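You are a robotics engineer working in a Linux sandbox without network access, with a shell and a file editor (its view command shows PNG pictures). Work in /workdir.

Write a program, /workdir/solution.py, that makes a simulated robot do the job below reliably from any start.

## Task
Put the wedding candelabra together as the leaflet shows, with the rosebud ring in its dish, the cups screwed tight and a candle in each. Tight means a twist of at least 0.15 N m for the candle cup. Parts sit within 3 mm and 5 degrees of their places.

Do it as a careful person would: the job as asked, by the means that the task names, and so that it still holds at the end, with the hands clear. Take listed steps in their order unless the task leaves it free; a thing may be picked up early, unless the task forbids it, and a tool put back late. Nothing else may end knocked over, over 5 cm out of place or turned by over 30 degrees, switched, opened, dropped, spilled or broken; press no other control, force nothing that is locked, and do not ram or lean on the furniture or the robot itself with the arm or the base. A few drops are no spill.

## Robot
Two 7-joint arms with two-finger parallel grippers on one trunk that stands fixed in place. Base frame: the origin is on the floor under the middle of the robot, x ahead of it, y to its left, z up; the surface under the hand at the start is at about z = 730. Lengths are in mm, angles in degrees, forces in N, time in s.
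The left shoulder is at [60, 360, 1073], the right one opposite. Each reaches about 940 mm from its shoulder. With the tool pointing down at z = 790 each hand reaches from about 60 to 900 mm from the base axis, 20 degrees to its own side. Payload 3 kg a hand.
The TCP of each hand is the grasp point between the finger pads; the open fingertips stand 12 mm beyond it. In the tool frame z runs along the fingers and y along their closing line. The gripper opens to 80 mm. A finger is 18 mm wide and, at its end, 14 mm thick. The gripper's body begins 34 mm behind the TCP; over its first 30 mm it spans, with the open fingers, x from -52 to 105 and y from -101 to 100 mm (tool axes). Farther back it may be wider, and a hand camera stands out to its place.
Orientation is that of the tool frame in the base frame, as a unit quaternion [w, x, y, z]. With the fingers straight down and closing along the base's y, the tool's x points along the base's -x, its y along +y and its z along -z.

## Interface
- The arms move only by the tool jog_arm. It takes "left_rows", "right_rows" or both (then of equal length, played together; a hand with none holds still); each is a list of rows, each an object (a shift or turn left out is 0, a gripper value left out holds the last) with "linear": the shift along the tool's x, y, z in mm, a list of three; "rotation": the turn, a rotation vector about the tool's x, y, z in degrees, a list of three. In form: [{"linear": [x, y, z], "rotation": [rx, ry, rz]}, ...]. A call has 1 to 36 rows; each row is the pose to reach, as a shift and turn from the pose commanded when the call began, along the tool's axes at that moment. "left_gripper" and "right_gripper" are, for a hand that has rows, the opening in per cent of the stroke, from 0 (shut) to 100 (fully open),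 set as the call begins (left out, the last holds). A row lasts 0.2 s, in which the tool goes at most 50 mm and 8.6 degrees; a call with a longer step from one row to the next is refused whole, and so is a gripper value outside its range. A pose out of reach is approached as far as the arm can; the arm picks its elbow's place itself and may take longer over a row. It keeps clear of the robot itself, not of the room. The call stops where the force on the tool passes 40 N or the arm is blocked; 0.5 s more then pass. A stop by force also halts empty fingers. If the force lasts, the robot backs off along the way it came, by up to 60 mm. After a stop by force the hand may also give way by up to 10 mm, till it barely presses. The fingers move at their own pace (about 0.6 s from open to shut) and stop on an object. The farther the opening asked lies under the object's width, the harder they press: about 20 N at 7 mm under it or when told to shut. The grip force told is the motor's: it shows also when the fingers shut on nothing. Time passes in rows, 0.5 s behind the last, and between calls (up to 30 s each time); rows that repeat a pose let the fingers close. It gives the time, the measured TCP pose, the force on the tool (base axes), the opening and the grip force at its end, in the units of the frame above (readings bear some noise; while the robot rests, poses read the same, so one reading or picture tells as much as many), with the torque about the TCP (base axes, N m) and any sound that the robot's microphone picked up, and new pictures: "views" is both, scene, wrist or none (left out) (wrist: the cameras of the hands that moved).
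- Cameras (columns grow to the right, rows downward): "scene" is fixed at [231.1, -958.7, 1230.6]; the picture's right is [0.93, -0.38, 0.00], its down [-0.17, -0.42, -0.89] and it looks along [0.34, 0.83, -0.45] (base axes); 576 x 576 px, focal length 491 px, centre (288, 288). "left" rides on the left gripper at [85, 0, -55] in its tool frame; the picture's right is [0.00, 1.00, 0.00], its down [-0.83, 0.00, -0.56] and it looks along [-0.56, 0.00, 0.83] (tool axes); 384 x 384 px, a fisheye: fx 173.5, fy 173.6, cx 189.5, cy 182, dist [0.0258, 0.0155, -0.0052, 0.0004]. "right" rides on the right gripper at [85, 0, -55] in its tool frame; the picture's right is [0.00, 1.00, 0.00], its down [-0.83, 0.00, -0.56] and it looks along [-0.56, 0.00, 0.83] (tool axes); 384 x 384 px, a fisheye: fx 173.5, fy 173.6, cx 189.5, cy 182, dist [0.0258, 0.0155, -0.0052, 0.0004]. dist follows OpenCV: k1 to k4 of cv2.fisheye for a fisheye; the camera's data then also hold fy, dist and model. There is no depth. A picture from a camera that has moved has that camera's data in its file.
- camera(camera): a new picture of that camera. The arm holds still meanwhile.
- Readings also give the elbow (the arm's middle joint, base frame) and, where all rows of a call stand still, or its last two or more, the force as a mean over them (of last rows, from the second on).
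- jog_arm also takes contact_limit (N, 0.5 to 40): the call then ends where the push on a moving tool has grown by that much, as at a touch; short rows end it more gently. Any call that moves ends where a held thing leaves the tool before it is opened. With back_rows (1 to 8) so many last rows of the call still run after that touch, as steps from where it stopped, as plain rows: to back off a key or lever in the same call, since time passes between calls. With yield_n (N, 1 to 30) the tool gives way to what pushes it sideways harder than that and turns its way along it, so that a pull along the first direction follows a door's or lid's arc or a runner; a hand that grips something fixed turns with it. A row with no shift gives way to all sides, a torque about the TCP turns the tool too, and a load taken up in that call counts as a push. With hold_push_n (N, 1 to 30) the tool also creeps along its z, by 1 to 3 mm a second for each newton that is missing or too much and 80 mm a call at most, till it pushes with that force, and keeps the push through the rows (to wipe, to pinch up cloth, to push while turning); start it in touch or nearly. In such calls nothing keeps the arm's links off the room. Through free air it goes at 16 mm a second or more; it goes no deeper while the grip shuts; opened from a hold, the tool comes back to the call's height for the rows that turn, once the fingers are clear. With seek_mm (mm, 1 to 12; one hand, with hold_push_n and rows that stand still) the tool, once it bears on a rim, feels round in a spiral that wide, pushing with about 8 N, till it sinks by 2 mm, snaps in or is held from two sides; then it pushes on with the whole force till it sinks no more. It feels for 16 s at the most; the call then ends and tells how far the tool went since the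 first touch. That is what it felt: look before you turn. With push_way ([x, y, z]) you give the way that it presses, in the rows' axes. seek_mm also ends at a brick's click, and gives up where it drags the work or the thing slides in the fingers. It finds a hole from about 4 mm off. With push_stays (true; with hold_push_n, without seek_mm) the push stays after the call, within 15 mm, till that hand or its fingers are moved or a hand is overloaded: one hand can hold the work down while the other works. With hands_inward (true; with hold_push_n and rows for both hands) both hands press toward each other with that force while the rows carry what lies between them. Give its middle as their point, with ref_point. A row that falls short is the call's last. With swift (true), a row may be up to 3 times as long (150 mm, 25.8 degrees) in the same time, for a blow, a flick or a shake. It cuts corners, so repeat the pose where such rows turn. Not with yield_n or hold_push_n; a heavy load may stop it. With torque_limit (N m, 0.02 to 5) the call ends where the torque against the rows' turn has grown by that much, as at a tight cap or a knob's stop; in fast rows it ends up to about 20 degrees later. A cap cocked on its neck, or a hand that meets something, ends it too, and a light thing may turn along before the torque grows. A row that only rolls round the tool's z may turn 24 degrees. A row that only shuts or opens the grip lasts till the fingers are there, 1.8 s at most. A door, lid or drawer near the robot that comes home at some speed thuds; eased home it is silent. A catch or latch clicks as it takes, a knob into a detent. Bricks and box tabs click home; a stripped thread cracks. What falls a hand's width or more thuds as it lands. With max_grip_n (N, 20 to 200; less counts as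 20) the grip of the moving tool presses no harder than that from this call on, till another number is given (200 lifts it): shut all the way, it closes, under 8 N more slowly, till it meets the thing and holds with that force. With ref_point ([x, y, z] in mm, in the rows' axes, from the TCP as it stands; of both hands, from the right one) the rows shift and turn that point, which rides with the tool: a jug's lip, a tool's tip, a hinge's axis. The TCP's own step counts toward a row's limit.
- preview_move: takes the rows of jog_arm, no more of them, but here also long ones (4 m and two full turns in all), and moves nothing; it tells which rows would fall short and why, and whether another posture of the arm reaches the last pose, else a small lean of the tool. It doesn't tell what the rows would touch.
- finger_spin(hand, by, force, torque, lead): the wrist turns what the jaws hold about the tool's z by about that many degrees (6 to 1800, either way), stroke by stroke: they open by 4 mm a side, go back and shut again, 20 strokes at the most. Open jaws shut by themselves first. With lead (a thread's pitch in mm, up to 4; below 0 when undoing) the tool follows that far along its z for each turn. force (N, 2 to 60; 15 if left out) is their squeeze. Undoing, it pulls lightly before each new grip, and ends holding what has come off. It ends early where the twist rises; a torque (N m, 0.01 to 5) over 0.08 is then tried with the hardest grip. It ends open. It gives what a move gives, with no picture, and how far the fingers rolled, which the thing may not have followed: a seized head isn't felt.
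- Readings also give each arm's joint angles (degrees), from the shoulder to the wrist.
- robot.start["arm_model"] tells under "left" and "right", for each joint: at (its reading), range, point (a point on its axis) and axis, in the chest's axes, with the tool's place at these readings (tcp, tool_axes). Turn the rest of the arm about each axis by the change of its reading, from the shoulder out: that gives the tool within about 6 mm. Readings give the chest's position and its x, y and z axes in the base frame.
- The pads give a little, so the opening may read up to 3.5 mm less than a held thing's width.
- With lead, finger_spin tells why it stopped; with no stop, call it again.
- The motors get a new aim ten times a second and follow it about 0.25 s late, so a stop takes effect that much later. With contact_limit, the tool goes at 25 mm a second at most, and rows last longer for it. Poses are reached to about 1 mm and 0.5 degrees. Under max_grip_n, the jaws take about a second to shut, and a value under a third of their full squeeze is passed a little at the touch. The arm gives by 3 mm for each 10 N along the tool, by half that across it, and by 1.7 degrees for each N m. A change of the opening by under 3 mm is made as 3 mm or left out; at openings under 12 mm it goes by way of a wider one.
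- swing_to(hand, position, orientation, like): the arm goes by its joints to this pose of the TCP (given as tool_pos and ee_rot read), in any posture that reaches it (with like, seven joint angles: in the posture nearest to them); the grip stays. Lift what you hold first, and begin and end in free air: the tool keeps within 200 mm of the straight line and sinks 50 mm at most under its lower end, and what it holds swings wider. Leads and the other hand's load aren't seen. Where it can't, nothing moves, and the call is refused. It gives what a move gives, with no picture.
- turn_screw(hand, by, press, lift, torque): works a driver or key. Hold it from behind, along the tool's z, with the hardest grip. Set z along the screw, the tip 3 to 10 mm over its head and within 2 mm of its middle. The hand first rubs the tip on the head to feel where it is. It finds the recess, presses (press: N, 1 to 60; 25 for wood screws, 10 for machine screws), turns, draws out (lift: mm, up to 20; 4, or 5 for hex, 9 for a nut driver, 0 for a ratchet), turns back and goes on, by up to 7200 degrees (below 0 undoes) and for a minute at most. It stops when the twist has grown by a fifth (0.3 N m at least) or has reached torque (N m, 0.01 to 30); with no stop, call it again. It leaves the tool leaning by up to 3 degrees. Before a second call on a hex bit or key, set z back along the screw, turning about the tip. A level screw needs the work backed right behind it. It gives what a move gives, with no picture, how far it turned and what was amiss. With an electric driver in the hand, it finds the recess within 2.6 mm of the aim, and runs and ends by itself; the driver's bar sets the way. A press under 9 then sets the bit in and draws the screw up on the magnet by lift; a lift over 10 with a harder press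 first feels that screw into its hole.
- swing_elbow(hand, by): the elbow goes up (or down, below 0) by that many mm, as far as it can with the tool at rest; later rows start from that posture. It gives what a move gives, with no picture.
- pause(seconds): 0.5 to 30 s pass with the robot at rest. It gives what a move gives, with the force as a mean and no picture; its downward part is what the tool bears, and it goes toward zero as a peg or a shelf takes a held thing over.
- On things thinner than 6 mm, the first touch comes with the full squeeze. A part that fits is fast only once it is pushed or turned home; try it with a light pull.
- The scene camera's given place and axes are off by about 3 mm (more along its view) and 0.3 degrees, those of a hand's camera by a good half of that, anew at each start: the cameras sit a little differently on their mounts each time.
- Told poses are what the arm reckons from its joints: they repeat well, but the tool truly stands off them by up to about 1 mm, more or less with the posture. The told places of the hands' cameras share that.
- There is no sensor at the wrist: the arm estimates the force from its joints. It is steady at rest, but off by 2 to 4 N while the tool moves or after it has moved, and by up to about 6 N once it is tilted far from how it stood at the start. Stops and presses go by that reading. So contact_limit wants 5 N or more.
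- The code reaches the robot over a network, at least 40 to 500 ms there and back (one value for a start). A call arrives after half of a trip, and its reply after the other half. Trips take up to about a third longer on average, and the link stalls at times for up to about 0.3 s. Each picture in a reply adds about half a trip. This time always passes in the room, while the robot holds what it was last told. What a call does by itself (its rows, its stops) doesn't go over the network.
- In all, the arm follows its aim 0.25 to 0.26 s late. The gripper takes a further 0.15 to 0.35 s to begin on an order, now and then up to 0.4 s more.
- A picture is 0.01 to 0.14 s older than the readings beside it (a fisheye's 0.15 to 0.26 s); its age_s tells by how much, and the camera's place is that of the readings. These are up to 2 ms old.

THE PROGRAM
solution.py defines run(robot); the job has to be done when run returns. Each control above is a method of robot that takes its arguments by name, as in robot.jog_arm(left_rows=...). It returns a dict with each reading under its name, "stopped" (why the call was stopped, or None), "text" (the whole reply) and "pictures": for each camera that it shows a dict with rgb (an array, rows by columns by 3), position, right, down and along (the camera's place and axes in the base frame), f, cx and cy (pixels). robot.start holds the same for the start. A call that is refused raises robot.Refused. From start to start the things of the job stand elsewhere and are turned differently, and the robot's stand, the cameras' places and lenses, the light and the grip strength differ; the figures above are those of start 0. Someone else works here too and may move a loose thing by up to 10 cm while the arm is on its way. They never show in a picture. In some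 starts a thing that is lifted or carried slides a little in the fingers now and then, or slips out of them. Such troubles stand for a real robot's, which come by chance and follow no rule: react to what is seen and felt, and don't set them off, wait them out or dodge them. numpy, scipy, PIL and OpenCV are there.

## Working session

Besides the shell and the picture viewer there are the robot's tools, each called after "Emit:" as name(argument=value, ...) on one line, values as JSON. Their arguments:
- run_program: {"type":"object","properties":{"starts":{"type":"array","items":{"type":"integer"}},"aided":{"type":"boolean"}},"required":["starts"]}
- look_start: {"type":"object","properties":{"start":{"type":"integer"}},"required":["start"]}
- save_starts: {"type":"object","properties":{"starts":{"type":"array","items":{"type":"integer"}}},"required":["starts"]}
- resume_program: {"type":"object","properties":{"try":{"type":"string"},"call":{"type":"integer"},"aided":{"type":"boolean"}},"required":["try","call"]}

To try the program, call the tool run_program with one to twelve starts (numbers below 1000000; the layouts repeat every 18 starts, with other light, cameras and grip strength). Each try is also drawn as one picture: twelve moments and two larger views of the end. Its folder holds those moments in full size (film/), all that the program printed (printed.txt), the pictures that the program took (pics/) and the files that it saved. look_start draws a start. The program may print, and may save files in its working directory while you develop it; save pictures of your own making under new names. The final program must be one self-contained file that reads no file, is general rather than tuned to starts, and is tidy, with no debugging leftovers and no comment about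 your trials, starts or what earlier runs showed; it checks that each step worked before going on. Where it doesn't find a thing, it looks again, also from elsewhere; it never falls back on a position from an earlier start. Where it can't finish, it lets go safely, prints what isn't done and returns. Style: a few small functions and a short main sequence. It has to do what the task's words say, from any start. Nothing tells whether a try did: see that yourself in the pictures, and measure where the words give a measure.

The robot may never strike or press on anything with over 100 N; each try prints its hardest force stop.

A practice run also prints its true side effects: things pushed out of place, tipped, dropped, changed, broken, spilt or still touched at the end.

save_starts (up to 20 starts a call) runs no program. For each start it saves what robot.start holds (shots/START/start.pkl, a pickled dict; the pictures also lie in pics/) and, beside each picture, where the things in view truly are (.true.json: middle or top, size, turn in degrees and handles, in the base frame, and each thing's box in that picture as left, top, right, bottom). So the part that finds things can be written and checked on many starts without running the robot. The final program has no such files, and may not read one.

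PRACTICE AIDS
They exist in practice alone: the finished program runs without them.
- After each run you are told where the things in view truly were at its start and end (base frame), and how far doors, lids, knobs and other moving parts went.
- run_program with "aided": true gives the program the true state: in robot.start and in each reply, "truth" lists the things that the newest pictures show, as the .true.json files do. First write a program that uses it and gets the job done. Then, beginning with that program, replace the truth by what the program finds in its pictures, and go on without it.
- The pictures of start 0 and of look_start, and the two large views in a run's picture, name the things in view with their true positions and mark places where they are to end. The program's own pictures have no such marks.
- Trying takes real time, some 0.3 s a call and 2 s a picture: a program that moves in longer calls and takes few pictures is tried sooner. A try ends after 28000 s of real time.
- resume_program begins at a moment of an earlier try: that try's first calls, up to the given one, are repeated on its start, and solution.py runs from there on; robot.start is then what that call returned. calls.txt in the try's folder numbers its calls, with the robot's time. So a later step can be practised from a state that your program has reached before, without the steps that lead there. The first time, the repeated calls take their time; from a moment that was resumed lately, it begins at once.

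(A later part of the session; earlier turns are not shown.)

```bash
cd /workdir && cat src/d_arm.py src/e_table.py
```

```text
# ---------------------------------------------------------------- the arms

STRETCH = 800    # from the shoulder to the wrist


class Arm:
    """One arm: its last readings, its kinematics and its moves."""

    def __init__(self, robot, side):
        self.robot, self.side, self.sign = robot, side, 1 if side == "left" else -1
        model, chest = robot.start["arm_model"][side], np.array(robot.start["chest position"])
        self.zero, self.limits = np.array(model["at"]), np.array(model["range"])
        self.pivots, self.axes = model["point"] + chest, unit(np.array(model["axis"]))
        self.tool = shift(model["tcp"] + chest)
        self.tool[:3, :3] = Rotation.from_matrix(np.transpose(model["tool_axes"])).as_matrix()
        self.home = shift(330, self.sign * 590, 1060) @ down()
        self.lens_error, self.postures, self.failed = np.zeros(3), {}, []
        self.note(robot.start)

    def note(self, reply):
        self.pose = shift(reply[f"{self.side}_tool_pos"])
        self.pose[:3, :3] = Rotation.from_quat(np.roll(reply[f"{self.side}_ee_rot"], -1)).as_matrix()
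        self.joints = np.array(reply[f"{self.side}_joint angles"])
        self.width = reply[f"{self.side}_grip_width"]
        self.stopped = reply.get("stopped")
        return reply

    def forward(self, joints):
        """The tool's pose, and each joint's place and axis."""
        spins = Rotation.from_rotvec(self.axes * (joints - self.zero)[:, None], degrees=True).as_matrix()
        link, pivots, axes = np.eye(4), [], []
        for spin, pivot, axis in zip(spins, self.pivots, self.axes):
            pivots.append(carried(link, pivot))
            axes.append(link[:3, :3] @ axis)
            link[:3, :3] = link[:3, :3] @ spin
            link[:3, 3] = pivots[-1] - link[:3, :3] @ pivot
        return link @ self.tool, np.array(pivots), np.array(axes)

    def wound(self, pose, wrist):
        """The tool's yaw, counted the way that gives about this angle of the last joint."""
        _, _, z, w = Rotation.from_matrix((pose @ down())[:3, :3]).as_quat()
        near = bearing(pose[:3, 3] - self.pivots[0]) + self.sign * wrist
        return near + wrapped(2 * np.degrees(np.arctan2(z, w)) - near)

    def posture(self, pose, spare=(20, 5, 30, 9, 30, 15, 18)):
        """Joint angles that reach the pose with so much to spare to their limits, or None."""
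        key = tuple(np.round(pose, 2).ravel())
        if key not in self.postures:
            self.postures[key] = self.solve(pose)
        joints = self.postures[key]
        fits = joints is not None and np.all(np.abs(joints - self.limits.mean(1)) < np.ptp(self.limits, axis=1) / 2 - spare)
        return joints if fits else None

    def reaches(self, pose):
        return self.posture(pose, (5, 2, 5, 3, 5, 3, -20)) is not None

    def headroom(self, pose):
        """How far the tool can rise from this pose before the arm is stretched."""
        wrist = carried(pose, WRIST) - self.pivots[0]
        return max(0, np.sqrt(max(0, (STRETCH - 2) ** 2 - norm(wrist[:2]) ** 2)) - wrist[2])

    def solve(self, pose):
        if norm(carried(pose, WRIST) - self.pivots[0]) > STRETCH:
            return None
        azimuth = bearing(pose[:3, 3] - self.pivots[0])
        joints = np.array([-self.sign * azimuth, 30, 0, 110, 0, 40,
                           self.sign * (self.wound(pose, -45) - azimuth)])
        middle, half = self.limits.mean(1), np.ptp(self.limits, axis=1) / 2
        for step in range(26):
            tool, pivots, axes = self.forward(joints)
            error = np.r_[(pose - tool)[:3, 3] / 200, np.radians(rotation_of(pose @ inv(tool)))]
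            slope = np.r_[np.cross(axes, tool[:3, 3] - pivots).T / 200, axes.T]
            ease = -0.1 * ((joints - middle) / half) ** 5 * (step < 20)
            change = ease + slope.T @ np.linalg.solve(slope @ slope.T + 1e-3 * np.eye(6), error - slope @ ease)
            joints = joints + np.degrees(change) * min(1, 0.4 / np.abs(change).max())
        return joints if norm(error) < 0.004 else None

    def forearm(self, joints):
        """Points on the skin of the forearm and the wrist."""
        _, pivots, _ = self.forward(joints)
        return (np.linspace(pivots[3], pivots[5], 12)[:, None] + 58 * BALL).reshape(-1, 3)

    def coded(self, pose, wrist):
        """The pose as (x, y, z, yaw, tilt), with the yaw that the last joint reaches at about this angle."""
        yaw = self.wound(pose, wrist)
        return np.r_[pose[:3, 3], yaw, rotation_of(inv(down(yaw)) @ pose)]

    def rows(self, poses):
        """The poses as rows from the present one; their turns run on past half a circle."""
        rows, spin = [], np.zeros(3)
        for step in inv(self.pose) @ poses:
            short = rotation_of(step)
            spin = min(short, short - 360 * unit(short), key=lambda way: norm(way - spin))
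            rows.append({"linear": step[:3, 3].tolist(), "rotation": spin.tolist()})
        return {f"{self.side}_rows": rows}

    def can_follow(self, poses):
        reply = self.robot.preview_move(**self.rows(poses[::-(len(poses) // 36 + 1)][::-1]))
        return "fall short" not in reply["text"]

    def jog(self, poses, opening=None, **options):
        """Runs through the poses, settles at the last one and tells whether nothing stopped the hand."""
        if opening is not None:
            options[f"{self.side}_gripper"] = min(100.0, opening / 0.8)
        for first in range(0, len(poses), 22):
            batch = poses[first:first + 22]
            self.note(self.robot.jog_arm(**self.rows(batch + batch[-1:] * 2), **options))
            if self.stopped or not self.is_at(batch[-1], 8):
                return False
        return True

    def move(self, goal, step=20.0, **options):
        """Goes straight to a goal nearby."""
        return self.jog(between(self.coded(self.pose, self.joints[6]), self.coded(goal, self.joints[6]), step), **options)

    def over(self, goal):
        return (self.pose - goal)[2, 3]

    def touch(self, goal, beyond=7.0):
        """Comes straight down on a goal till something bears the hand; gives how far over the goal that is."""
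        self.move(raised(goal, self.over(goal)))
        self.move(raised(goal, -beyond), step=1.5, contact_limit=7)
        return self.over(goal)

    def seek(self, width):
        """Feels round for a hole under what the hand holds."""
        self.jog([self.pose] * 2, hold_push_n=8, seek_mm=width, push_way=(-self.pose[2, :3]).tolist())

    def rise(self, by):
        return self.move(raised(self.pose, by))

    def is_at(self, goal, tolerance):
        error = inv(self.pose) @ goal
        return norm(error[:3, 3]) < tolerance and norm(rotation_of(error)) < tolerance

    def wrist_for(self, pose):
        joints = self.posture(pose)
        return np.inf if joints is None else joints[6]

    def is_twisted(self):
        """Whether the arm has drifted far from its easiest posture."""
        joints = self.posture(self.pose)
        return joints is None or np.abs(joints - self.joints)[:5].max() > 35

    def swing(self, goal):
        """Goes to a goal in free air by the joints, ending in the easiest posture."""
        joints = self.posture(goal)
        try:
            self.note(self.robot.swing_to(
                hand=self.side, position=goal[:3, 3].tolist(), like=list(self.joints if joints is None else joints),
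                orientation=np.roll(Rotation.from_matrix(goal[:3, :3]).as_quat(), 1).tolist()))
        except self.robot.Refused:
            return False
        return self.is_at(goal, 8)

    def grip(self, opening):
        self.jog([self.pose], opening)
        return self.width

    def look(self):
        picture = self.robot.camera(camera=self.side)["pictures"][self.side]
        return View(picture, self.lens_error, self.pose, self.width)


# ---------------------------------------------------------------- the table

CELL, CORNER, GRID = 2.5, np.array([340.0, -850.0]), (336, 640)
MARGINS = (2, 6, 12, 20)
SHOULDER = np.array([60.0, 360.0])


def widened(heights, by):
    return cv2.dilate(heights, cv2.getStructuringElement(cv2.MORPH_ELLIPSE, (2 * round(by / CELL) + 1,) * 2))


def stamped(pieces):
    """How high these pieces stand over each cell of the grid."""
    heights = np.zeros(GRID, np.float32)
    for piece in sorted(pieces, key=lambda p: p[:, 2].max()):
        corners = np.int32(16 * (piece[:, :2] - CORNER) / CELL)[:, ::-1].copy()
        cv2.fillConvexPoly(heights, cv2.convexHull(corners), piece[:, 2].max(), shift=4)
    return heights


def carved(views):
    """How high anything may stand over each cell: up to where some picture sees past it to a table top."""
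    level = np.moveaxis(np.indices(GRID)[:, ::2, ::2], 0, 2) * CELL + CORNER
    spots, hidden = np.insert(level, 2, TABLE, axis=2), np.ones(level.shape[:2], bool)
    while hidden.any() and spots[..., 2].max() < TABLE + 280:
        hidden[hidden] = np.all([view.sample(view.bare, spots[hidden]) < 0.5 for view in views], axis=0)
        spots[hidden, 2] += 10
    return np.float32(spots[..., 2] * (spots[..., 2] > TABLE + 10)).repeat(2, 0).repeat(2, 1)


class Skyline:
    """Tells how far points stay from all that stands on the table."""

    def __init__(self, heights):
        self.layers = [np.pad(widened(heights, margin), 1) + margin for margin in MARGINS]

    def room(self, points):
        cells = tuple(np.int32(np.clip((points[:, :2] - CORNER) / CELL + 1.5, 0, np.add(GRID, 1))).T)
        room = 0
        for margin, layer in zip(MARGINS, self.layers):
            if np.any(points[:, 2] < np.maximum(layer[cells], TABLE + 1)):
                break
            room = margin
        return room


@dataclass
class Table:
    """What is known of the loose parts, of the candelabra and of whatever else stands about."""
    loose: list
    mounted: list
    others: np.ndarray

    def things(self, kind=None):
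        return [thing for thing in self.loose + self.mounted if kind in (None, thing.kind)]

    def pieces(self):
        return [piece for thing in self.things() for piece in thing.pieces()]

    def without(self, thing):
        return Table([other for other in self.loose if other is not thing],
                     [other for other in self.mounted if other is not thing], self.others)

    def skyline(self, seat=None):
        """With a seat, the column that a part goes over on its way there is left out."""
        pieces = [p for p in self.pieces() if seat is None or norm(p[:, :2] - seat[:2, 3], axis=1).max() > 19]
        return Skyline(np.maximum(self.others, stamped(pieces)))

    def airspace(self):
        """The skyline for a travelling hand, which gives the parts a wider berth."""
        return Skyline(np.maximum(self.others, widened(stamped(self.pieces()), 10) + 10))

    def free_spot(self):
        """A place in the open that both arms reach, well away from the parts that are fetched last."""
        late = stamped([piece for kind in ("pan", "cup", "rack") for t in self.things(kind) for piece in t.pieces()])
        taken = np.maximum(self.others, stamped(self.pieces()))
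        room = np.minimum(*[ndimage.distance_transform_edt(heights == 0) * CELL / wanted
                            for heights, wanted in ((late, 165), (taken, 105))])
        spots = np.array(list(itertools.product(range(410, 661, 15), range(-300, 301, 15))))
        spots = spots[norm(np.abs(spots) - SHOULDER, axis=1) > 425]
        merit = np.minimum(room[tuple(np.int32((spots - CORNER) / CELL).T)], 1) - norm(spots - [410, -50], axis=1) / 1600
        return shift(spots[np.argmax(merit)], TABLE)

    def map_others(self, views):
        heights = np.where(widened(stamped(self.pieces()), 22) > 0, np.float32(0), carved(views))
        self.others = np.minimum(heights, self.others) if self.others.any() else heights

    def forget(self, thing):
        self.loose = [other for other in self.loose if other is not thing and self.bearer(other) is not thing]

    def bearer(self, thing):
        """What stands on the table for this thing: the rack for a candle in it, else the thing itself."""
        racked = thing.kind == "candle" and thing.pose[2, 2] > 0.9 and thing.pose[2, 3] > TABLE + 4
        return self.things("rack")[0] if racked else thing

    def review(self, views):
        """Forgets the loose things that these views show to have moved, and adds those that are new."""
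        for thing in [thing for thing in self.loose if self.bearer(thing) is thing]:
            near = [view for view in witnesses(views, thing.middle()) if angle(view.eye - thing.middle(), Z) < 55]
            if near:
                fit = refined(thing, near)
                if fit.score > 0.6 and gap(fit, thing) > 7:
                    self.forget(thing)
                    self.loose.append(fit)
                elif fit.score < 0.6 and share(thing, near[0], near[0].bare) > 0.35:
                    self.forget(thing)
        self.add(views, [kind for kind in SHAPES if kind != "candle"])
        for rack in self.things("rack"):
            self.review_rack(views, rack)
        self.add(views, ["candle"])

    def review_rack(self, views, rack):
        for hole in (-65, 0, 65):
            candle = Thing("candle", rack.pose @ shift(hole, 0, 8))
            known = [other for other in self.things("candle") if apart(other.pose, candle.pose) < 15]
            shares = [share(candle, view, view.coloured("wax")) for view in witnesses(views, candle.middle())]
            if shares and known and np.mean(shares) < 0.15:
                self.forget(known[0])
            elif shares and not known and np.mean(shares) > 0.4 and self.lacks("candle"):
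                self.loose.append(candle)

    def lacks(self, kind):
        return len(self.things(kind)) < COUNTS[kind]

    def add(self, views, kinds):
        for thing in detect(views, [kind for kind in kinds if self.lacks(kind)], self.things()):
            gaps = [norm(thing.middle() - other.middle()) / (SPANS[thing.kind][1] + SPANS[other.kind][1])
                    for other in self.things()]
            if self.lacks(thing.kind) and min(gaps, default=1) > 0.4:
                self.loose.append(thing)

    def follow_mounted(self, view):
        """Moves the candelabra to where this view shows it, and gives that motion; None if it doesn't show."""
        base, pieces = self.mounted[0].pose, [piece for thing in self.mounted for piece in thing.pieces()]
        with_bar = any(thing.kind == "bar" for thing in self.mounted)
        for guess in (np.eye(4), search_stand(view, base, with_bar)):
            motion, score = match([view], [carried(guess, p) for p in pieces], guess @ base, (4, 4, 0, 0, 0, 3 * with_bar))
            if score > 0.4:
                for thing in self.mounted:
                    thing.pose = motion @ guess @ thing.pose
                return motion @ guess
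        return None

    def shows(self, view, part):
        """Whether a mounted part's colour shows where no other part accounts for it, as far as the view can tell."""
        for other in self.without(part).mounted if part.kind != "ring" else ():
            view = view.past(other, 1)
        colour, = [colour for colour, kinds in COLOURS.items() if part.kind in kinds]
        hidden = np.count_nonzero(view.cover(part.pieces()) & view.open) < 60
        return hidden or share(part, view, view.coloured(colour)) > 0.15
```

```bash
cd /workdir && cat src/f_plan.py
```

```text
# ---------------------------------------------------------------- choosing grips and ways

ROUND = range(0, 360, 15)
SIDEWAYS = (90, 75, 62, -90, -75, -60, -45)


@dataclass
class Hold:
    """A way to hold a part; the hand's angles count in the part's own frame."""
    kind: str
    height: float        # of the TCP over the part's base
    widths: tuple        # the least and the most that the grip reads on it
    loose: float         # the opening on the way in
    pitches: tuple
    yaws: tuple = ROUND
    rolls: tuple = (0,)
    squeeze: float = 0   # the opening asked to hold it


HOLDS = [
    Hold("foot", 104, (8, 13.5), 34, (0, 15, 30)),
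    Hold("dish", 19, (66, 75), 54, (42, 50), squeeze=80),
    Hold("ring", 32.5, (13.3, 20), 0, (42,), squeeze=40),
    Hold("sleeve", 52, (23.5, 28), 44, (0, 15, 30, 62, -45)),
    Hold("bar", 17, (23.5, 27), 44, (0, 12, 25), yaws=(0, 30, -30, 180, 150, -150)),
    Hold("pan", 6, (46.5, 51), 64, (0, 15, 30, 45)),
    Hold("cup", 25, (26.5, 30), 44, (0, 20, 135, -135) + SIDEWAYS),
    Hold("cup", 18, (34, 38), 52, (90,), rolls=(90, -90)),
    Hold("candle", 87, (18, 22), 38, (0, 15, 30) + SIDEWAYS),
]


@dataclass
class Plan:
    cost: float
    thing: Thing = None
    arm: Arm = None
    hold: Hold = None
    grip: np.ndarray = None   # the tool's pose in the part's frame
    goal: np.ndarray = None   # the part's pose at the end


def grips(thing):
    """The holds and tool poses, in the part's frame, that come from above, close level and spare the table."""
    for hold in HOLDS:
        for yaw, pitch, roll in itertools.product(hold.yaws, hold.pitches, hold.rolls) if hold.kind == thing.kind else ():
            pose = thing.pose @ shift(hold.height * Z) @ down(yaw, pitch) @ turn(roll * Z)
            if abs(pose[2, 1]) < 0.05 and pose[2, 2] < -0.6:
                lowest = carried(pose, np.vstack(fingers(hold.loose)))[:, 2].min()
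                yield hold, inv(thing.pose) @ raised(pose, max(0, TABLE + 2.2 - lowest))


def effort(arm, pose, opening, skyline):
    """How awkward this pose is for the arm: infinite where it is out of reach or touches something."""
    if pose[2, 2] > 0.1 or abs(pose[2, 1]) > 0.1 or norm(carried(pose, WRIST)[:2] - SHOULDER * [1, -arm.sign]) < 280:
        return np.inf
    rooms = [skyline.room(carried(pose, points)) for points in (np.vstack(fingers(opening)), HAND)]
    joints = arm.posture(pose) if all(rooms) else None
    if joints is None:
        return np.inf
    rooms.append(skyline.room(arm.forearm(joints)))
    if rooms[2] < 6:
        return np.inf
    strain = np.sum(((joints - arm.limits.mean(1)) / np.ptp(arm.limits, axis=1) * 2) ** 6)
    strain += 0.03 * max(0, 60 - joints[3]) + 0.01 * angle(pose[:3, 2], -Z)
    failures = sum(norm((pose - other)[:2, 3]) < 20 and np.abs(pose - other)[:3, :3].max() < 0.4 for other in arm.failed)
    return np.sum([40, 200, 200] / np.array(rooms)) - 22 + 200 * (rooms[1] < 6) + 10 * strain + 30 * failures


def best_plan(table, arms, things, goals):
    """The easiest way to bring one of these things to one of the goals, which are (pose, cost) pairs."""
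    best = Plan(np.inf)
    for thing in things:
        here, there = table.without(thing).skyline(), table.without(thing).skyline(goals[0][0])
        picks = [Plan(effort(arm, thing.pose @ grip, hold.loose, here), thing, arm, hold, grip)
                 for hold, grip in grips(thing) for arm in arms]
        efforts = {}
        for pick in sorted(picks, key=lambda plan: plan.cost):
            for goal, extra in goals if pick.cost < best.cost else ():
                key = (pick.arm, *np.round(goal @ pick.grip, 1).ravel())
                if key not in efforts:
                    efforts[key] = effort(pick.arm, goal @ pick.grip, pick.hold.loose, there)
                if pick.cost + efforts[key] + extra < best.cost:
                    best = replace(pick, cost=pick.cost + efforts[key] + extra, goal=goal)
    return best


def turned(kind, seat):
    """The poses in which a part fits its seat."""
    return [(seat @ turn(yaw * Z), 0) for yaw in ((0, 180) if kind == "bar" else ROUND)]


def plan_aside(table, arms, thing, seat):
    """The easiest way to lay the thing down in the open, so that it can go to its seat from there."""
    others = table.without(thing)
    spot, goals = others.free_spot(), []
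    for rest, yaw in itertools.product(RESTS[thing.kind][:2], range(0, 360, 45)):
        staged = Thing(thing.kind, spot @ turn(yaw * Z) @ rest)
        goals.append((staged.pose, 40 + best_plan(others, arms, [staged], turned(thing.kind, seat)).cost))
    return best_plan(table, arms, [thing], goals)


def plan_for(table, arms, things, seat):
    """The easiest way to the seat for one of these things or, failing that, to a better place on the table."""
    plans = [best_plan(table, arms, things, turned(things[0].kind, seat))]
    if plans[0].cost > 60:
        plans += [plan_aside(table, arms, thing, seat) for thing in things]
    return min(plans, key=lambda plan: plan.cost)


def seat_of(kind, offset, base):
    return base @ shift(offset, 0, SEATS[kind])


def cup_trouble(table, arms, base):
    """How hard it is to bring the loose cups to a candelabra whose bar lies along the x axis of base."""
    top = [Thing(kind, seat_of(kind, offset, base)) for kind, offset in STEPS if kind in ("bar", "pan")]
    built = Table([t for t in table.loose if t.kind != "bar"], table.mounted + top, table.others)
    return sum(min(plan_for(built, arms, [cup], seat_of("cup", 0, base)).cost, 500) for cup in built.things("cup"))


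def plan_drag(table, arms, thing):
    """The cost, an arm and two poses between which one fingertip, set into a thing or behind it, draws it into the open."""
    skyline, points, options = table.without(thing).skyline(), np.vstack(thing.pieces()), []
    for heading, length in itertools.product(ROUND, (100, 55)):
        way = turn(heading * Z)[:3, 0]
        pulls = [shift(step * way) for step in np.linspace(0, length, 4)]
        if not all(skyline.room(carried(pull, points) + 2 * Z) for pull in pulls[1:]):
            continue
        behind = 0 if thing.kind in HOLLOW else ((thing.middle() - points) @ way).max() + 13
        tip, drags = shift((thing.middle() - behind * way)[:2], TABLE + 20), []
        for arm, yaw, pitch, side in itertools.product(arms, ROUND, (0, 32, 45, -32), (-47, 47)):
            start = tip @ down(yaw, pitch) @ shift(side * Y)
            if effort(arm, start, 80, skyline) < np.inf:
                cost = max(effort(arm, pull @ start, 80, skyline) for pull in pulls)
                drags.append((cost + abs(wrapped(yaw - heading, 90)) / 3, arm, start, pulls[-1] @ start))
        if drags:
            moved = Thing(thing.kind, pulls[-1] @ thing.pose)
            then = min(effort(arm, moved.pose @ grip, hold.loose, skyline) for hold, grip in grips(moved) for arm in arms)
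            options += [(cost + then, *drag) for cost, *drag in drags]
    return min(options, key=lambda option: option[0], default=(np.inf,))


def stops_between(ends, headrooms, shoulder, height, upright, limit):
    """A way that rises, draws back to this limit, crosses over at this height and comes down likewise."""
    tops, inner = ends.copy(), ends.copy()
    out = np.minimum(ends[:, :2], [limit, np.inf]) - shoulder
    inner[:, :2] = shoulder + out * np.minimum(1, (limit + 20) / norm(out, axis=1, keepdims=True))
    inner[:, 2] = np.maximum(ends[:, 2], height)
    inner[:, 4:] *= not upright
    tops[:, 2] = np.minimum(inner[:, 2], ends[:, 2] + headrooms)
    return [ends[0], tops[0], inner[0], inner[1], tops[1], ends[1]]


def routes(arm, goal, skyline, body):
    """The ways to the goal on which the body clears everything, as lists of legs; of each style the lowest."""
    joints = arm.posture(goal)
    ends = np.array([arm.coded(arm.pose, arm.joints[6]), arm.coded(goal, arm.joints[6] if joints is None else joints[6])])
    headrooms = [arm.headroom(pose) for pose in (arm.pose, goal)]
    styles = list(itertools.product((False, True), (1e4, 720, 600)))
    margins = ((20, 20, 20), (6, 20, 6), (2, 6, 2), (2, 2, 2))
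    for rooms, height, style in itertools.product(margins, np.arange(ends[:, 2].min(), 1170, 25), styles):
        stops = stops_between(ends, headrooms, arm.pivots[0, :2], height, *style)
        if style in styles and all(skyline.room(carried(pose, body)) >= room
                                   for start, end, room in zip(stops[1:], stops[2:], rooms)
                                   for pose in between(start, end, 12)):
            legs = [between(start, end) for start, end in zip(stops, stops[1:]) if norm(start - end) > 0.01]
            if all(arm.reaches(pose) for leg in legs for pose in leg[::-3]):
                styles.remove(style)
                yield legs
```

```bash
cd /workdir && cat src/g_job.py
```

```text
# ---------------------------------------------------------------- the work

class Job:
    def __init__(self, robot):
        self.robot, self.arms = robot, [Arm(robot, side) for side in ("left", "right")]
        self.table = Table([], [], np.zeros(GRID, np.float32))
        self.held = None

    @property
    def base(self):
        """The foot's pose; once the bar is on, its x axis runs along the bar."""
        return self.table.mounted[0].pose

    # moving

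    def body(self, arm, opening):
        load = SHAPES[self.held.thing.kind] if self.held and self.held.arm is arm else []
        return np.vstack([HAND, *fingers(opening), *(carried(inv(self.held.grip), piece) for piece in load)])

    def travel(self, arm, goal, opening=None):
        for legs in routes(arm, goal, self.table.airspace(), self.body(arm, max(arm.width, opening or 0))):
            if not legs or arm.can_follow(sum(legs, [])):
                if not all(arm.jog(leg, opening) for leg in legs):
                    raise Mishap(f"the {arm.side} hand didn't get there: {arm.stopped}")
                return
        arm.failed.append(goal)
        raise Mishap(f"the {arm.side} hand has no clear way")

    def park(self, arm):
        if not arm.is_at(arm.home, 10):
            self.travel(arm, arm.home)
        if arm.is_twisted():
            arm.swing(arm.home)

    def ready(self, arm):
        """Gets the other arm out of the way, and this one into an easy posture."""
        for each in self.arms:
            if each is not arm or each.is_twisted():
                self.park(each)

    # looking

    def survey(self, sway=0.0):
        """Looks over the whole table with both hands."""
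        views = []
        for arm in self.arms:
            self.park(self.arms[arm is self.arms[0]])
            self.park(arm)
            lanes, seen = (320, 90) if arm.sign > 0 else (-520, -320, -100), []
            for x, yaw, pitch, ys in ((400, 0, 20, lanes), (600, 0, 10, lanes[::-1]), (790, -160, 20, lanes)):
                for y in ys:
                    poses = [shift(x - abs(sway) * (x > 400), y + sway, z) @ down(yaw * arm.sign, pitch) @ shift(-CAMERA)
                             for z in (1050, 1120)]
                    for pose in [p for p in poses if effort(arm, p, 80, self.table.skyline()) < 20][:1]:
                        self.travel(arm, pose, 80)
                        seen.append(arm.look())
            arm.lens_error = arm.lens_error + lens_error(seen)
            views += [View(view.lens, arm.lens_error, view.tool, view.opening) for view in seen]
        self.table.review(views)
        self.table.map_others(views)

    def held_part(self):
        return Thing(self.held.thing.kind, self.held.arm.pose @ inv(self.held.grip))

    def sight_base(self, arm, yaws, aside, pitch=0.0):
        """Finds where the candelabra stands now, from the first of these yaws that suits the arm; where that
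        fails, from higher up. Gives the view, and how the candelabra has moved."""
        skyline, body = self.table.skyline(), self.body(arm, arm.width)
        for heights in ((215, 255, 345), (345, 300)):
            poses = (raised(shift(self.base[:3, 3]), height) @ turn(yaw * Z) @ shift(aside * X) @ down(0, pitch)
                     for yaw in yaws for height in heights)
            pose = next((p for p in poses if skyline.room(carried(p, body)) > 12
                         and effort(arm, p, arm.width, skyline) < 12), None)
            if pose is not None:
                self.travel(arm, pose)
                view = arm.look()
                motion = self.table.follow_mounted(view.past(self.held_part()) if self.held else view)
                if motion is not None:
                    return view, motion
        raise Mishap("the candelabra isn't to be seen")

    def sight_from_above(self, arm, tool):
        """Looks down on the candelabra, past what the hand holds, with the hand turned much like this tool."""
        yaw, pitch = arm.coded(tool, 0)[[3, 5]]
        yaws = yaw + np.array(sorted(wrapped(np.array(ROUND)), key=abs))
        aside = 180 if self.held and self.held.hold.squeeze else 85
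        return self.sight_base(arm, yaws, aside, pitch if self.held and 0 < pitch < 55 else 0)

    def sight_from_aside(self, arm):
        """Looks at the candelabra aslant, across its bar."""
        yaws = [bearing(self.base[:3, 0]) + yaw for yaw in ROUND if 40 < yaw % 180 < 140]
        return self.sight_base(arm, sorted(yaws, key=lambda yaw: abs(wrapped(yaw - arm.coded(arm.pose, 0)[3]))), -65)[0]

    def sight_slide(self, view):
        """Finds whether a part that is turned upright on its way has slid, the way that it hung when it was lifted."""
        plan = self.held
        mask = view.coloured("wax" if plan.thing.kind == "candle" else "warm")
        grips = [shift(slide * plan.thing.pose[2, :3]) @ plan.grip for slide in range(13)]
        covers = [view.cover(Thing(plan.thing.kind, plan.arm.pose @ inv(grip)).pieces()) & view.open for grip in grips]
        slide = np.argmax([np.count_nonzero(cover & mask) - np.count_nonzero(cover & ~mask) for cover in covers])
        if slide >= 5:
            plan.grip = grips[slide]

    def approach(self, arm, thing, grip, opening):
        """Comes down over a thing, looking on the way; ends just above the grip and gives the thing as seen there."""
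        self.ready(arm)
        views = []
        for height in [h for h in (140, 100) if arm.posture(raised(thing.pose @ grip, h)) is not None][:1] + [48]:
            self.travel(arm, raised(thing.pose @ grip, height), opening)
            views.append(arm.look())
            self.table.review(views[-1:])
            if thing not in self.table.loose:
                raise Mishap(f"the {thing.kind} isn't where it was")
        bearer = self.table.bearer(thing)
        motion, _ = match(views, bearer.pieces(), shift(bearer.middle()), (3, 3, 0.5, 0, 0, 4))
        seen = Thing(bearer.kind, motion @ bearer.pose)
        latest = refined(seen, views[-1:], (3, 3, 0.5, 0, 0, 4))
        if bearer is thing and (latest.score < 0.35 or gap(latest, seen) > 6):
            self.table.forget(thing)
            raise Mishap(f"the {thing.kind} isn't where it was")
        arm.move(raised(motion @ thing.pose @ grip, 45))
        return Thing(thing.kind, motion @ thing.pose)

    # handling

    def take(self, plan):
        arm, hold = plan.arm, plan.hold
        thing = self.approach(arm, plan.thing, plan.grip, hold.loose)
        self.table.forget(plan.thing)
        reached = arm.move(thing.pose @ plan.grip, step=6, contact_limit=9)
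        if not (reached and hold.widths[0] < arm.grip(hold.squeeze) < hold.widths[1]):
            arm.failed.append(arm.pose)
            arm.grip(hold.loose)
            arm.rise(50)
            raise Mishap(f"the {arm.side} hand got no proper hold of the {thing.kind}")
        offset = (thing.pose @ plan.grip - arm.pose)[:3, 3] @ arm.pose[:3, 1]
        thing.pose = shift(-offset * arm.pose[:3, 1]) @ thing.pose
        self.held = replace(plan, thing=thing, grip=inv(thing.pose) @ arm.pose)
        if not arm.move(raised(arm.pose, 55 if thing.kind == "candle" else 35), step=9):
            raise Mishap(f"the {thing.kind} didn't come up: {arm.stopped}")

    def let_go(self, rise):
        arm, hold, self.held = self.held.arm, self.held.hold, None
        arm.grip(hold.loose)
        arm.rise(rise)

    def set_down(self, goal):
        """Puts the held part down, at a pose on the table or in the rack."""
        plan = self.held
        self.travel(plan.arm, raised(goal @ plan.grip, 45))
        plan.arm.touch(goal @ plan.grip, 5)
        thing = Thing(plan.thing.kind, goal)
        self.table.loose.append(thing)
        self.let_go(50)
        return thing

    def drag(self, thing, arm, start, end):
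        """Draws a thing out of a corner with a fingertip, and looks where it has got to."""
        seen = self.approach(arm, thing, inv(thing.pose) @ start, 80)
        self.table.forget(thing)
        arm.touch(shift(seen.middle() - thing.middle()) @ start)
        arm.rise(1.5)
        arm.move(end @ inv(start) @ arm.pose, step=6, contact_limit=9)
        arm.rise(50)
        self.survey()

    def fetch(self, kind, offset):
        """Takes a part of this kind in a grip that suits its seat, bringing it into the open first if need be."""
        for _ in range(5):
            things, seat = [t for t in self.table.loose if t.kind == kind], seat_of(kind, offset, self.base)
            if not things:
                raise Mishap(f"no {kind} is to be seen")
            plan = plan_for(self.table, self.arms, things, seat)
            cost, *drag = plan_drag(self.table, self.arms, things[0]) if plan.cost > 200 else (np.inf,)
            if cost < plan.cost:
                self.drag(things[0], *drag)
            elif plan.cost < np.inf:
                self.take(plan)
                if norm((plan.goal - seat)[:3, 3]) < 1:
                    return self.held
                self.set_down(plan.goal)
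            else:
                break
        raise Mishap(f"no hand can bring the {kind} to its place")

    @staticmethod
    def lower(arm, place, kind):
        """Lowers a part till it is seated, feeling round for the hole where it comes down on a rim instead.

        The pans and cups sink so little that their stud's top is touched first, to compare with."""
        lowest, highest = -5, SLACK.get(kind)
        if highest is None:
            on_stud = arm.touch(place @ shift(7 * Y))
            lowest, highest = on_stud - (STUD - SEATS[kind]) * np.array([1.7, 0.45])
            arm.rise(5)
        if arm.touch(place) > highest:
            arm.seek(5)
        elif kind in SLACK and arm.over(place) > 3:
            arm.seek(2)
        return lowest < arm.over(place) < highest

    def drop_ring(self, arm, place):
        """Lowers the ring to just over the dish, with the column between the fingers, and lets it slip off them."""
        goal = raised(place, 10)
        if arm.touch(goal, 0) > 8:
            arm.seek(4)
            if arm.over(goal) > 8:
                return False
            arm.move(goal @ shift((inv(goal) @ arm.pose)[1, 3] * Y))
        arm.grip(10)
        self.held.hold = replace(self.held.hold, loose=20)
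        return True

    def seat(self, plan):
        """Brings the held part onto its seat and lets go, if it gets there."""
        arm, kind = plan.arm, plan.thing.kind
        view, motion = self.sight_from_above(arm, plan.goal @ plan.grip)
        if abs(plan.thing.pose[2, 2]) < 0.9:
            self.sight_slide(view)
        plan.goal = motion @ plan.goal
        place, over = plan.goal @ plan.grip, TABLE + (STUD + 50 if kind == "candle" else STUD + 20) - plan.goal[2, 3]
        self.travel(arm, raised(place, over))
        if not (self.drop_ring(arm, place) if kind == "ring" else self.lower(arm, place, kind)):
            arm.rise(over - arm.over(place))
            return False
        self.let_go(max(50, over + 5))
        return True

    def mount(self, kind, offset):
        plan = self.fetch(kind, offset)
        if not (self.seat(plan) or self.seat(plan)):
            raise Mishap(f"the {kind} didn't go onto its seat")
        part = Thing(kind, plan.goal)
        self.table.mounted.append(part)
        if not self.table.shows(self.sight_from_aside(plan.arm), part):
            self.table.mounted.remove(part)
            raise Mishap(f"the {kind} isn't on its seat")

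    def come_over(self, pose, height, opening):
        """Brings a hand over a part of the candelabra, to grip straight down on it; gives the arm and that grip."""
        skyline = self.table.skyline(pose)
        options = [(arm, pose @ shift(height * Z) @ down(yaw)) for arm in self.arms for yaw in ROUND]
        arm, tool = min(options, key=lambda option: effort(*option, opening, skyline)
                        + abs(option[0].wrist_for(option[1]) + 45) / 30 + 3 * option[0].is_at(option[0].home, 10))
        self.ready(arm)
        tool = self.sight_from_above(arm, tool)[1] @ tool
        self.travel(arm, raised(tool, 40), opening)
        return arm, tool

    def stand_foot(self):
        """Stands the foot where there is room to build on it."""
        if not self.table.things("foot"):
            raise Mishap("no foot is to be seen")
        foot, = self.table.things("foot")
        spot = self.table.without(foot).free_spot()
        plan = best_plan(self.table, self.arms, [foot], turned("foot", spot))
        if apart(foot.pose, spot) > 25 and plan.cost < np.inf:
            self.take(plan)
            foot = self.set_down(plan.goal)
        self.table.loose.remove(foot)
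        self.table.mounted.append(foot)

    def centre_ring(self):
        """Pushes the ring to the middle of its dish with the shut fingers, where it has come to lie off it."""
        arm, offset, deeper = max(self.arms, key=lambda each: apart(each.pose, each.home)), Z, 0
        for pushes in range(7):
            before, offset = offset, ring_offset(self.sight_from_aside(arm), self.base)
            if norm(offset) < 1.15 + 0.15 * pushes:
                return
            deeper = min(deeper + 1, 3) if angle(offset, before) < 60 else 0
            skyline = self.table.skyline()
            sides = [shift(self.base[:3, 3]) @ turn((bearing(offset) + swerve) * Z) for swerve in (0, 25, -25)]
            arm, side = min(itertools.product(self.arms, sides), key=lambda option: angle(option[1][:3, 0], offset)
                            + effort(option[0], option[1] @ shift(59, 0, 63) @ down(), 0, skyline) + 20 * (option[0] is not arm))
            self.ready(arm)
            side = self.sight_from_above(arm, side @ down())[1] @ side
            self.travel(arm, side @ shift(59, 0, 100) @ down(), 0)
            for radius, height in ((59, 63), (54 - deeper, 63), (59, 66), (59, 100)):
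                arm.move(side @ shift(radius, 0, height) @ down(), step=3, contact_limit=7)
        raise Mishap("the ring lies off the middle of its dish")

    def feel_square(self):
        """Finds how the column's square is turned, from its width in three directions."""
        arm, tool = self.come_over(self.base, 104, 34)
        yaws, widths = [], []
        for roll in (-30, 0, 30):
            arm.move(raised(tool, 35 * (not yaws)) @ turn(roll * Z))
            arm.move(tool @ turn(roll * Z), step=6, contact_limit=9)
            widths.append(arm.grip(0))
            yaws.append(bearing(arm.pose[:3, 1]))
            arm.grip(24)
        arm.rise(45)
        turns = np.arange(0, 90, 0.25)
        slant = np.radians(np.array(yaws) - turns[:, None])
        misfit = widths - 9 * (np.abs(np.cos(slant)) + np.abs(np.sin(slant)))
        best = np.argmin(misfit.std(1))
        if misfit[best].std() > 0.15 or abs(misfit[best].mean()) > 0.6:
            raise Mishap(f"the column's square reads {widths} mm")
        ways = [shift(self.base[:3, 3]) @ turn((turns[best] + quarter) * Z) for quarter in (0, 90)]
        self.table.mounted[0].pose = min(ways, key=lambda base: cup_trouble(self.table, self.arms, base))

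    def mount_bar(self):
        self.feel_square()
        self.mount("bar", 0)

    def tighten(self):
        """Screws down the cup that was set on last."""
        cup = self.table.mounted[-1]
        (arm, tool), rolled, tight = self.come_over(cup.pose, 27, 44), 0, False
        for _ in range(6):
            arm.move(raised(tool, -rolled / 360), step=6, contact_limit=9)
            reply = arm.note(self.robot.finger_spin(hand=arm.side, by=400, lead=1.0, torque=0.25))
            rolled += abs(reply.get("fingers rolled", 0))
            tight = "twist" in (arm.stopped or "")
            if tight:
                break
        arm.grip(44)
        arm.rise(45)
        if not tight:
            raise Mishap("the cup doesn't get tight")
        cup.pose = raised(cup.pose, -3.5)

    # setbacks and the end

    def empty_hands(self):
        """Puts what a hand still holds back where it lay or, failing that, in the open."""
        plan = self.held
        if plan and not plan.hold.widths[0] - 1 < plan.arm.grip(plan.hold.squeeze) < plan.hold.widths[1] + 1:
            self.let_go(20)
        elif plan:
            plan.arm.failed.append(plan.goal @ plan.grip)
            try:
                self.set_down(plan.thing.pose)
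            except Mishap:
                underside = np.r_[plan.thing.middle()[:2], np.vstack(plan.thing.pieces())[:, 2].min()]
                self.set_down(self.table.free_spot() @ shift(-underside) @ plan.thing.pose)

    def persist(self, step, *arguments):
        """Does a step, taking stock after each setback; tells whether it worked."""
        for attempt in range(7):
            try:
                if attempt:
                    self.empty_hands()
                    if attempt > 3 or any(self.table.lacks(kind) for kind in SHAPES):
                        self.survey(sway=(0, 60, -60)[attempt % 3])
                step(*arguments)
                return True
            except (Mishap, self.robot.Refused) as mishap:
                print(f"Setback: {mishap}.")
        return False

    def withdraw(self):
        for action in (self.empty_hands, lambda: self.park(self.arms[0]), lambda: self.park(self.arms[1])):
            try:
                action()
            except (Mishap, self.robot.Refused) as mishap:
                print(f"Setback: {mishap}.")


def run(robot):
    job = Job(robot)
    steps = [("look over the table", job.survey), ("stand the foot", job.stand_foot)]
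    for kind, offset in STEPS:
        steps.append((f"set on the {kind}", job.mount_bar if kind == "bar" else partial(job.mount, kind, offset)))
        if kind == "ring":
            steps.append(("centre the ring", job.centre_ring))
        if kind == "cup":
            steps.append(("screw the cup tight", job.tighten))
    while steps and job.persist(steps[0][1]):
        steps.pop(0)
    job.withdraw()
    print("Not done: " + ", ".join(name for name, _ in steps) + "." if steps else "The candelabra is put together.")
```

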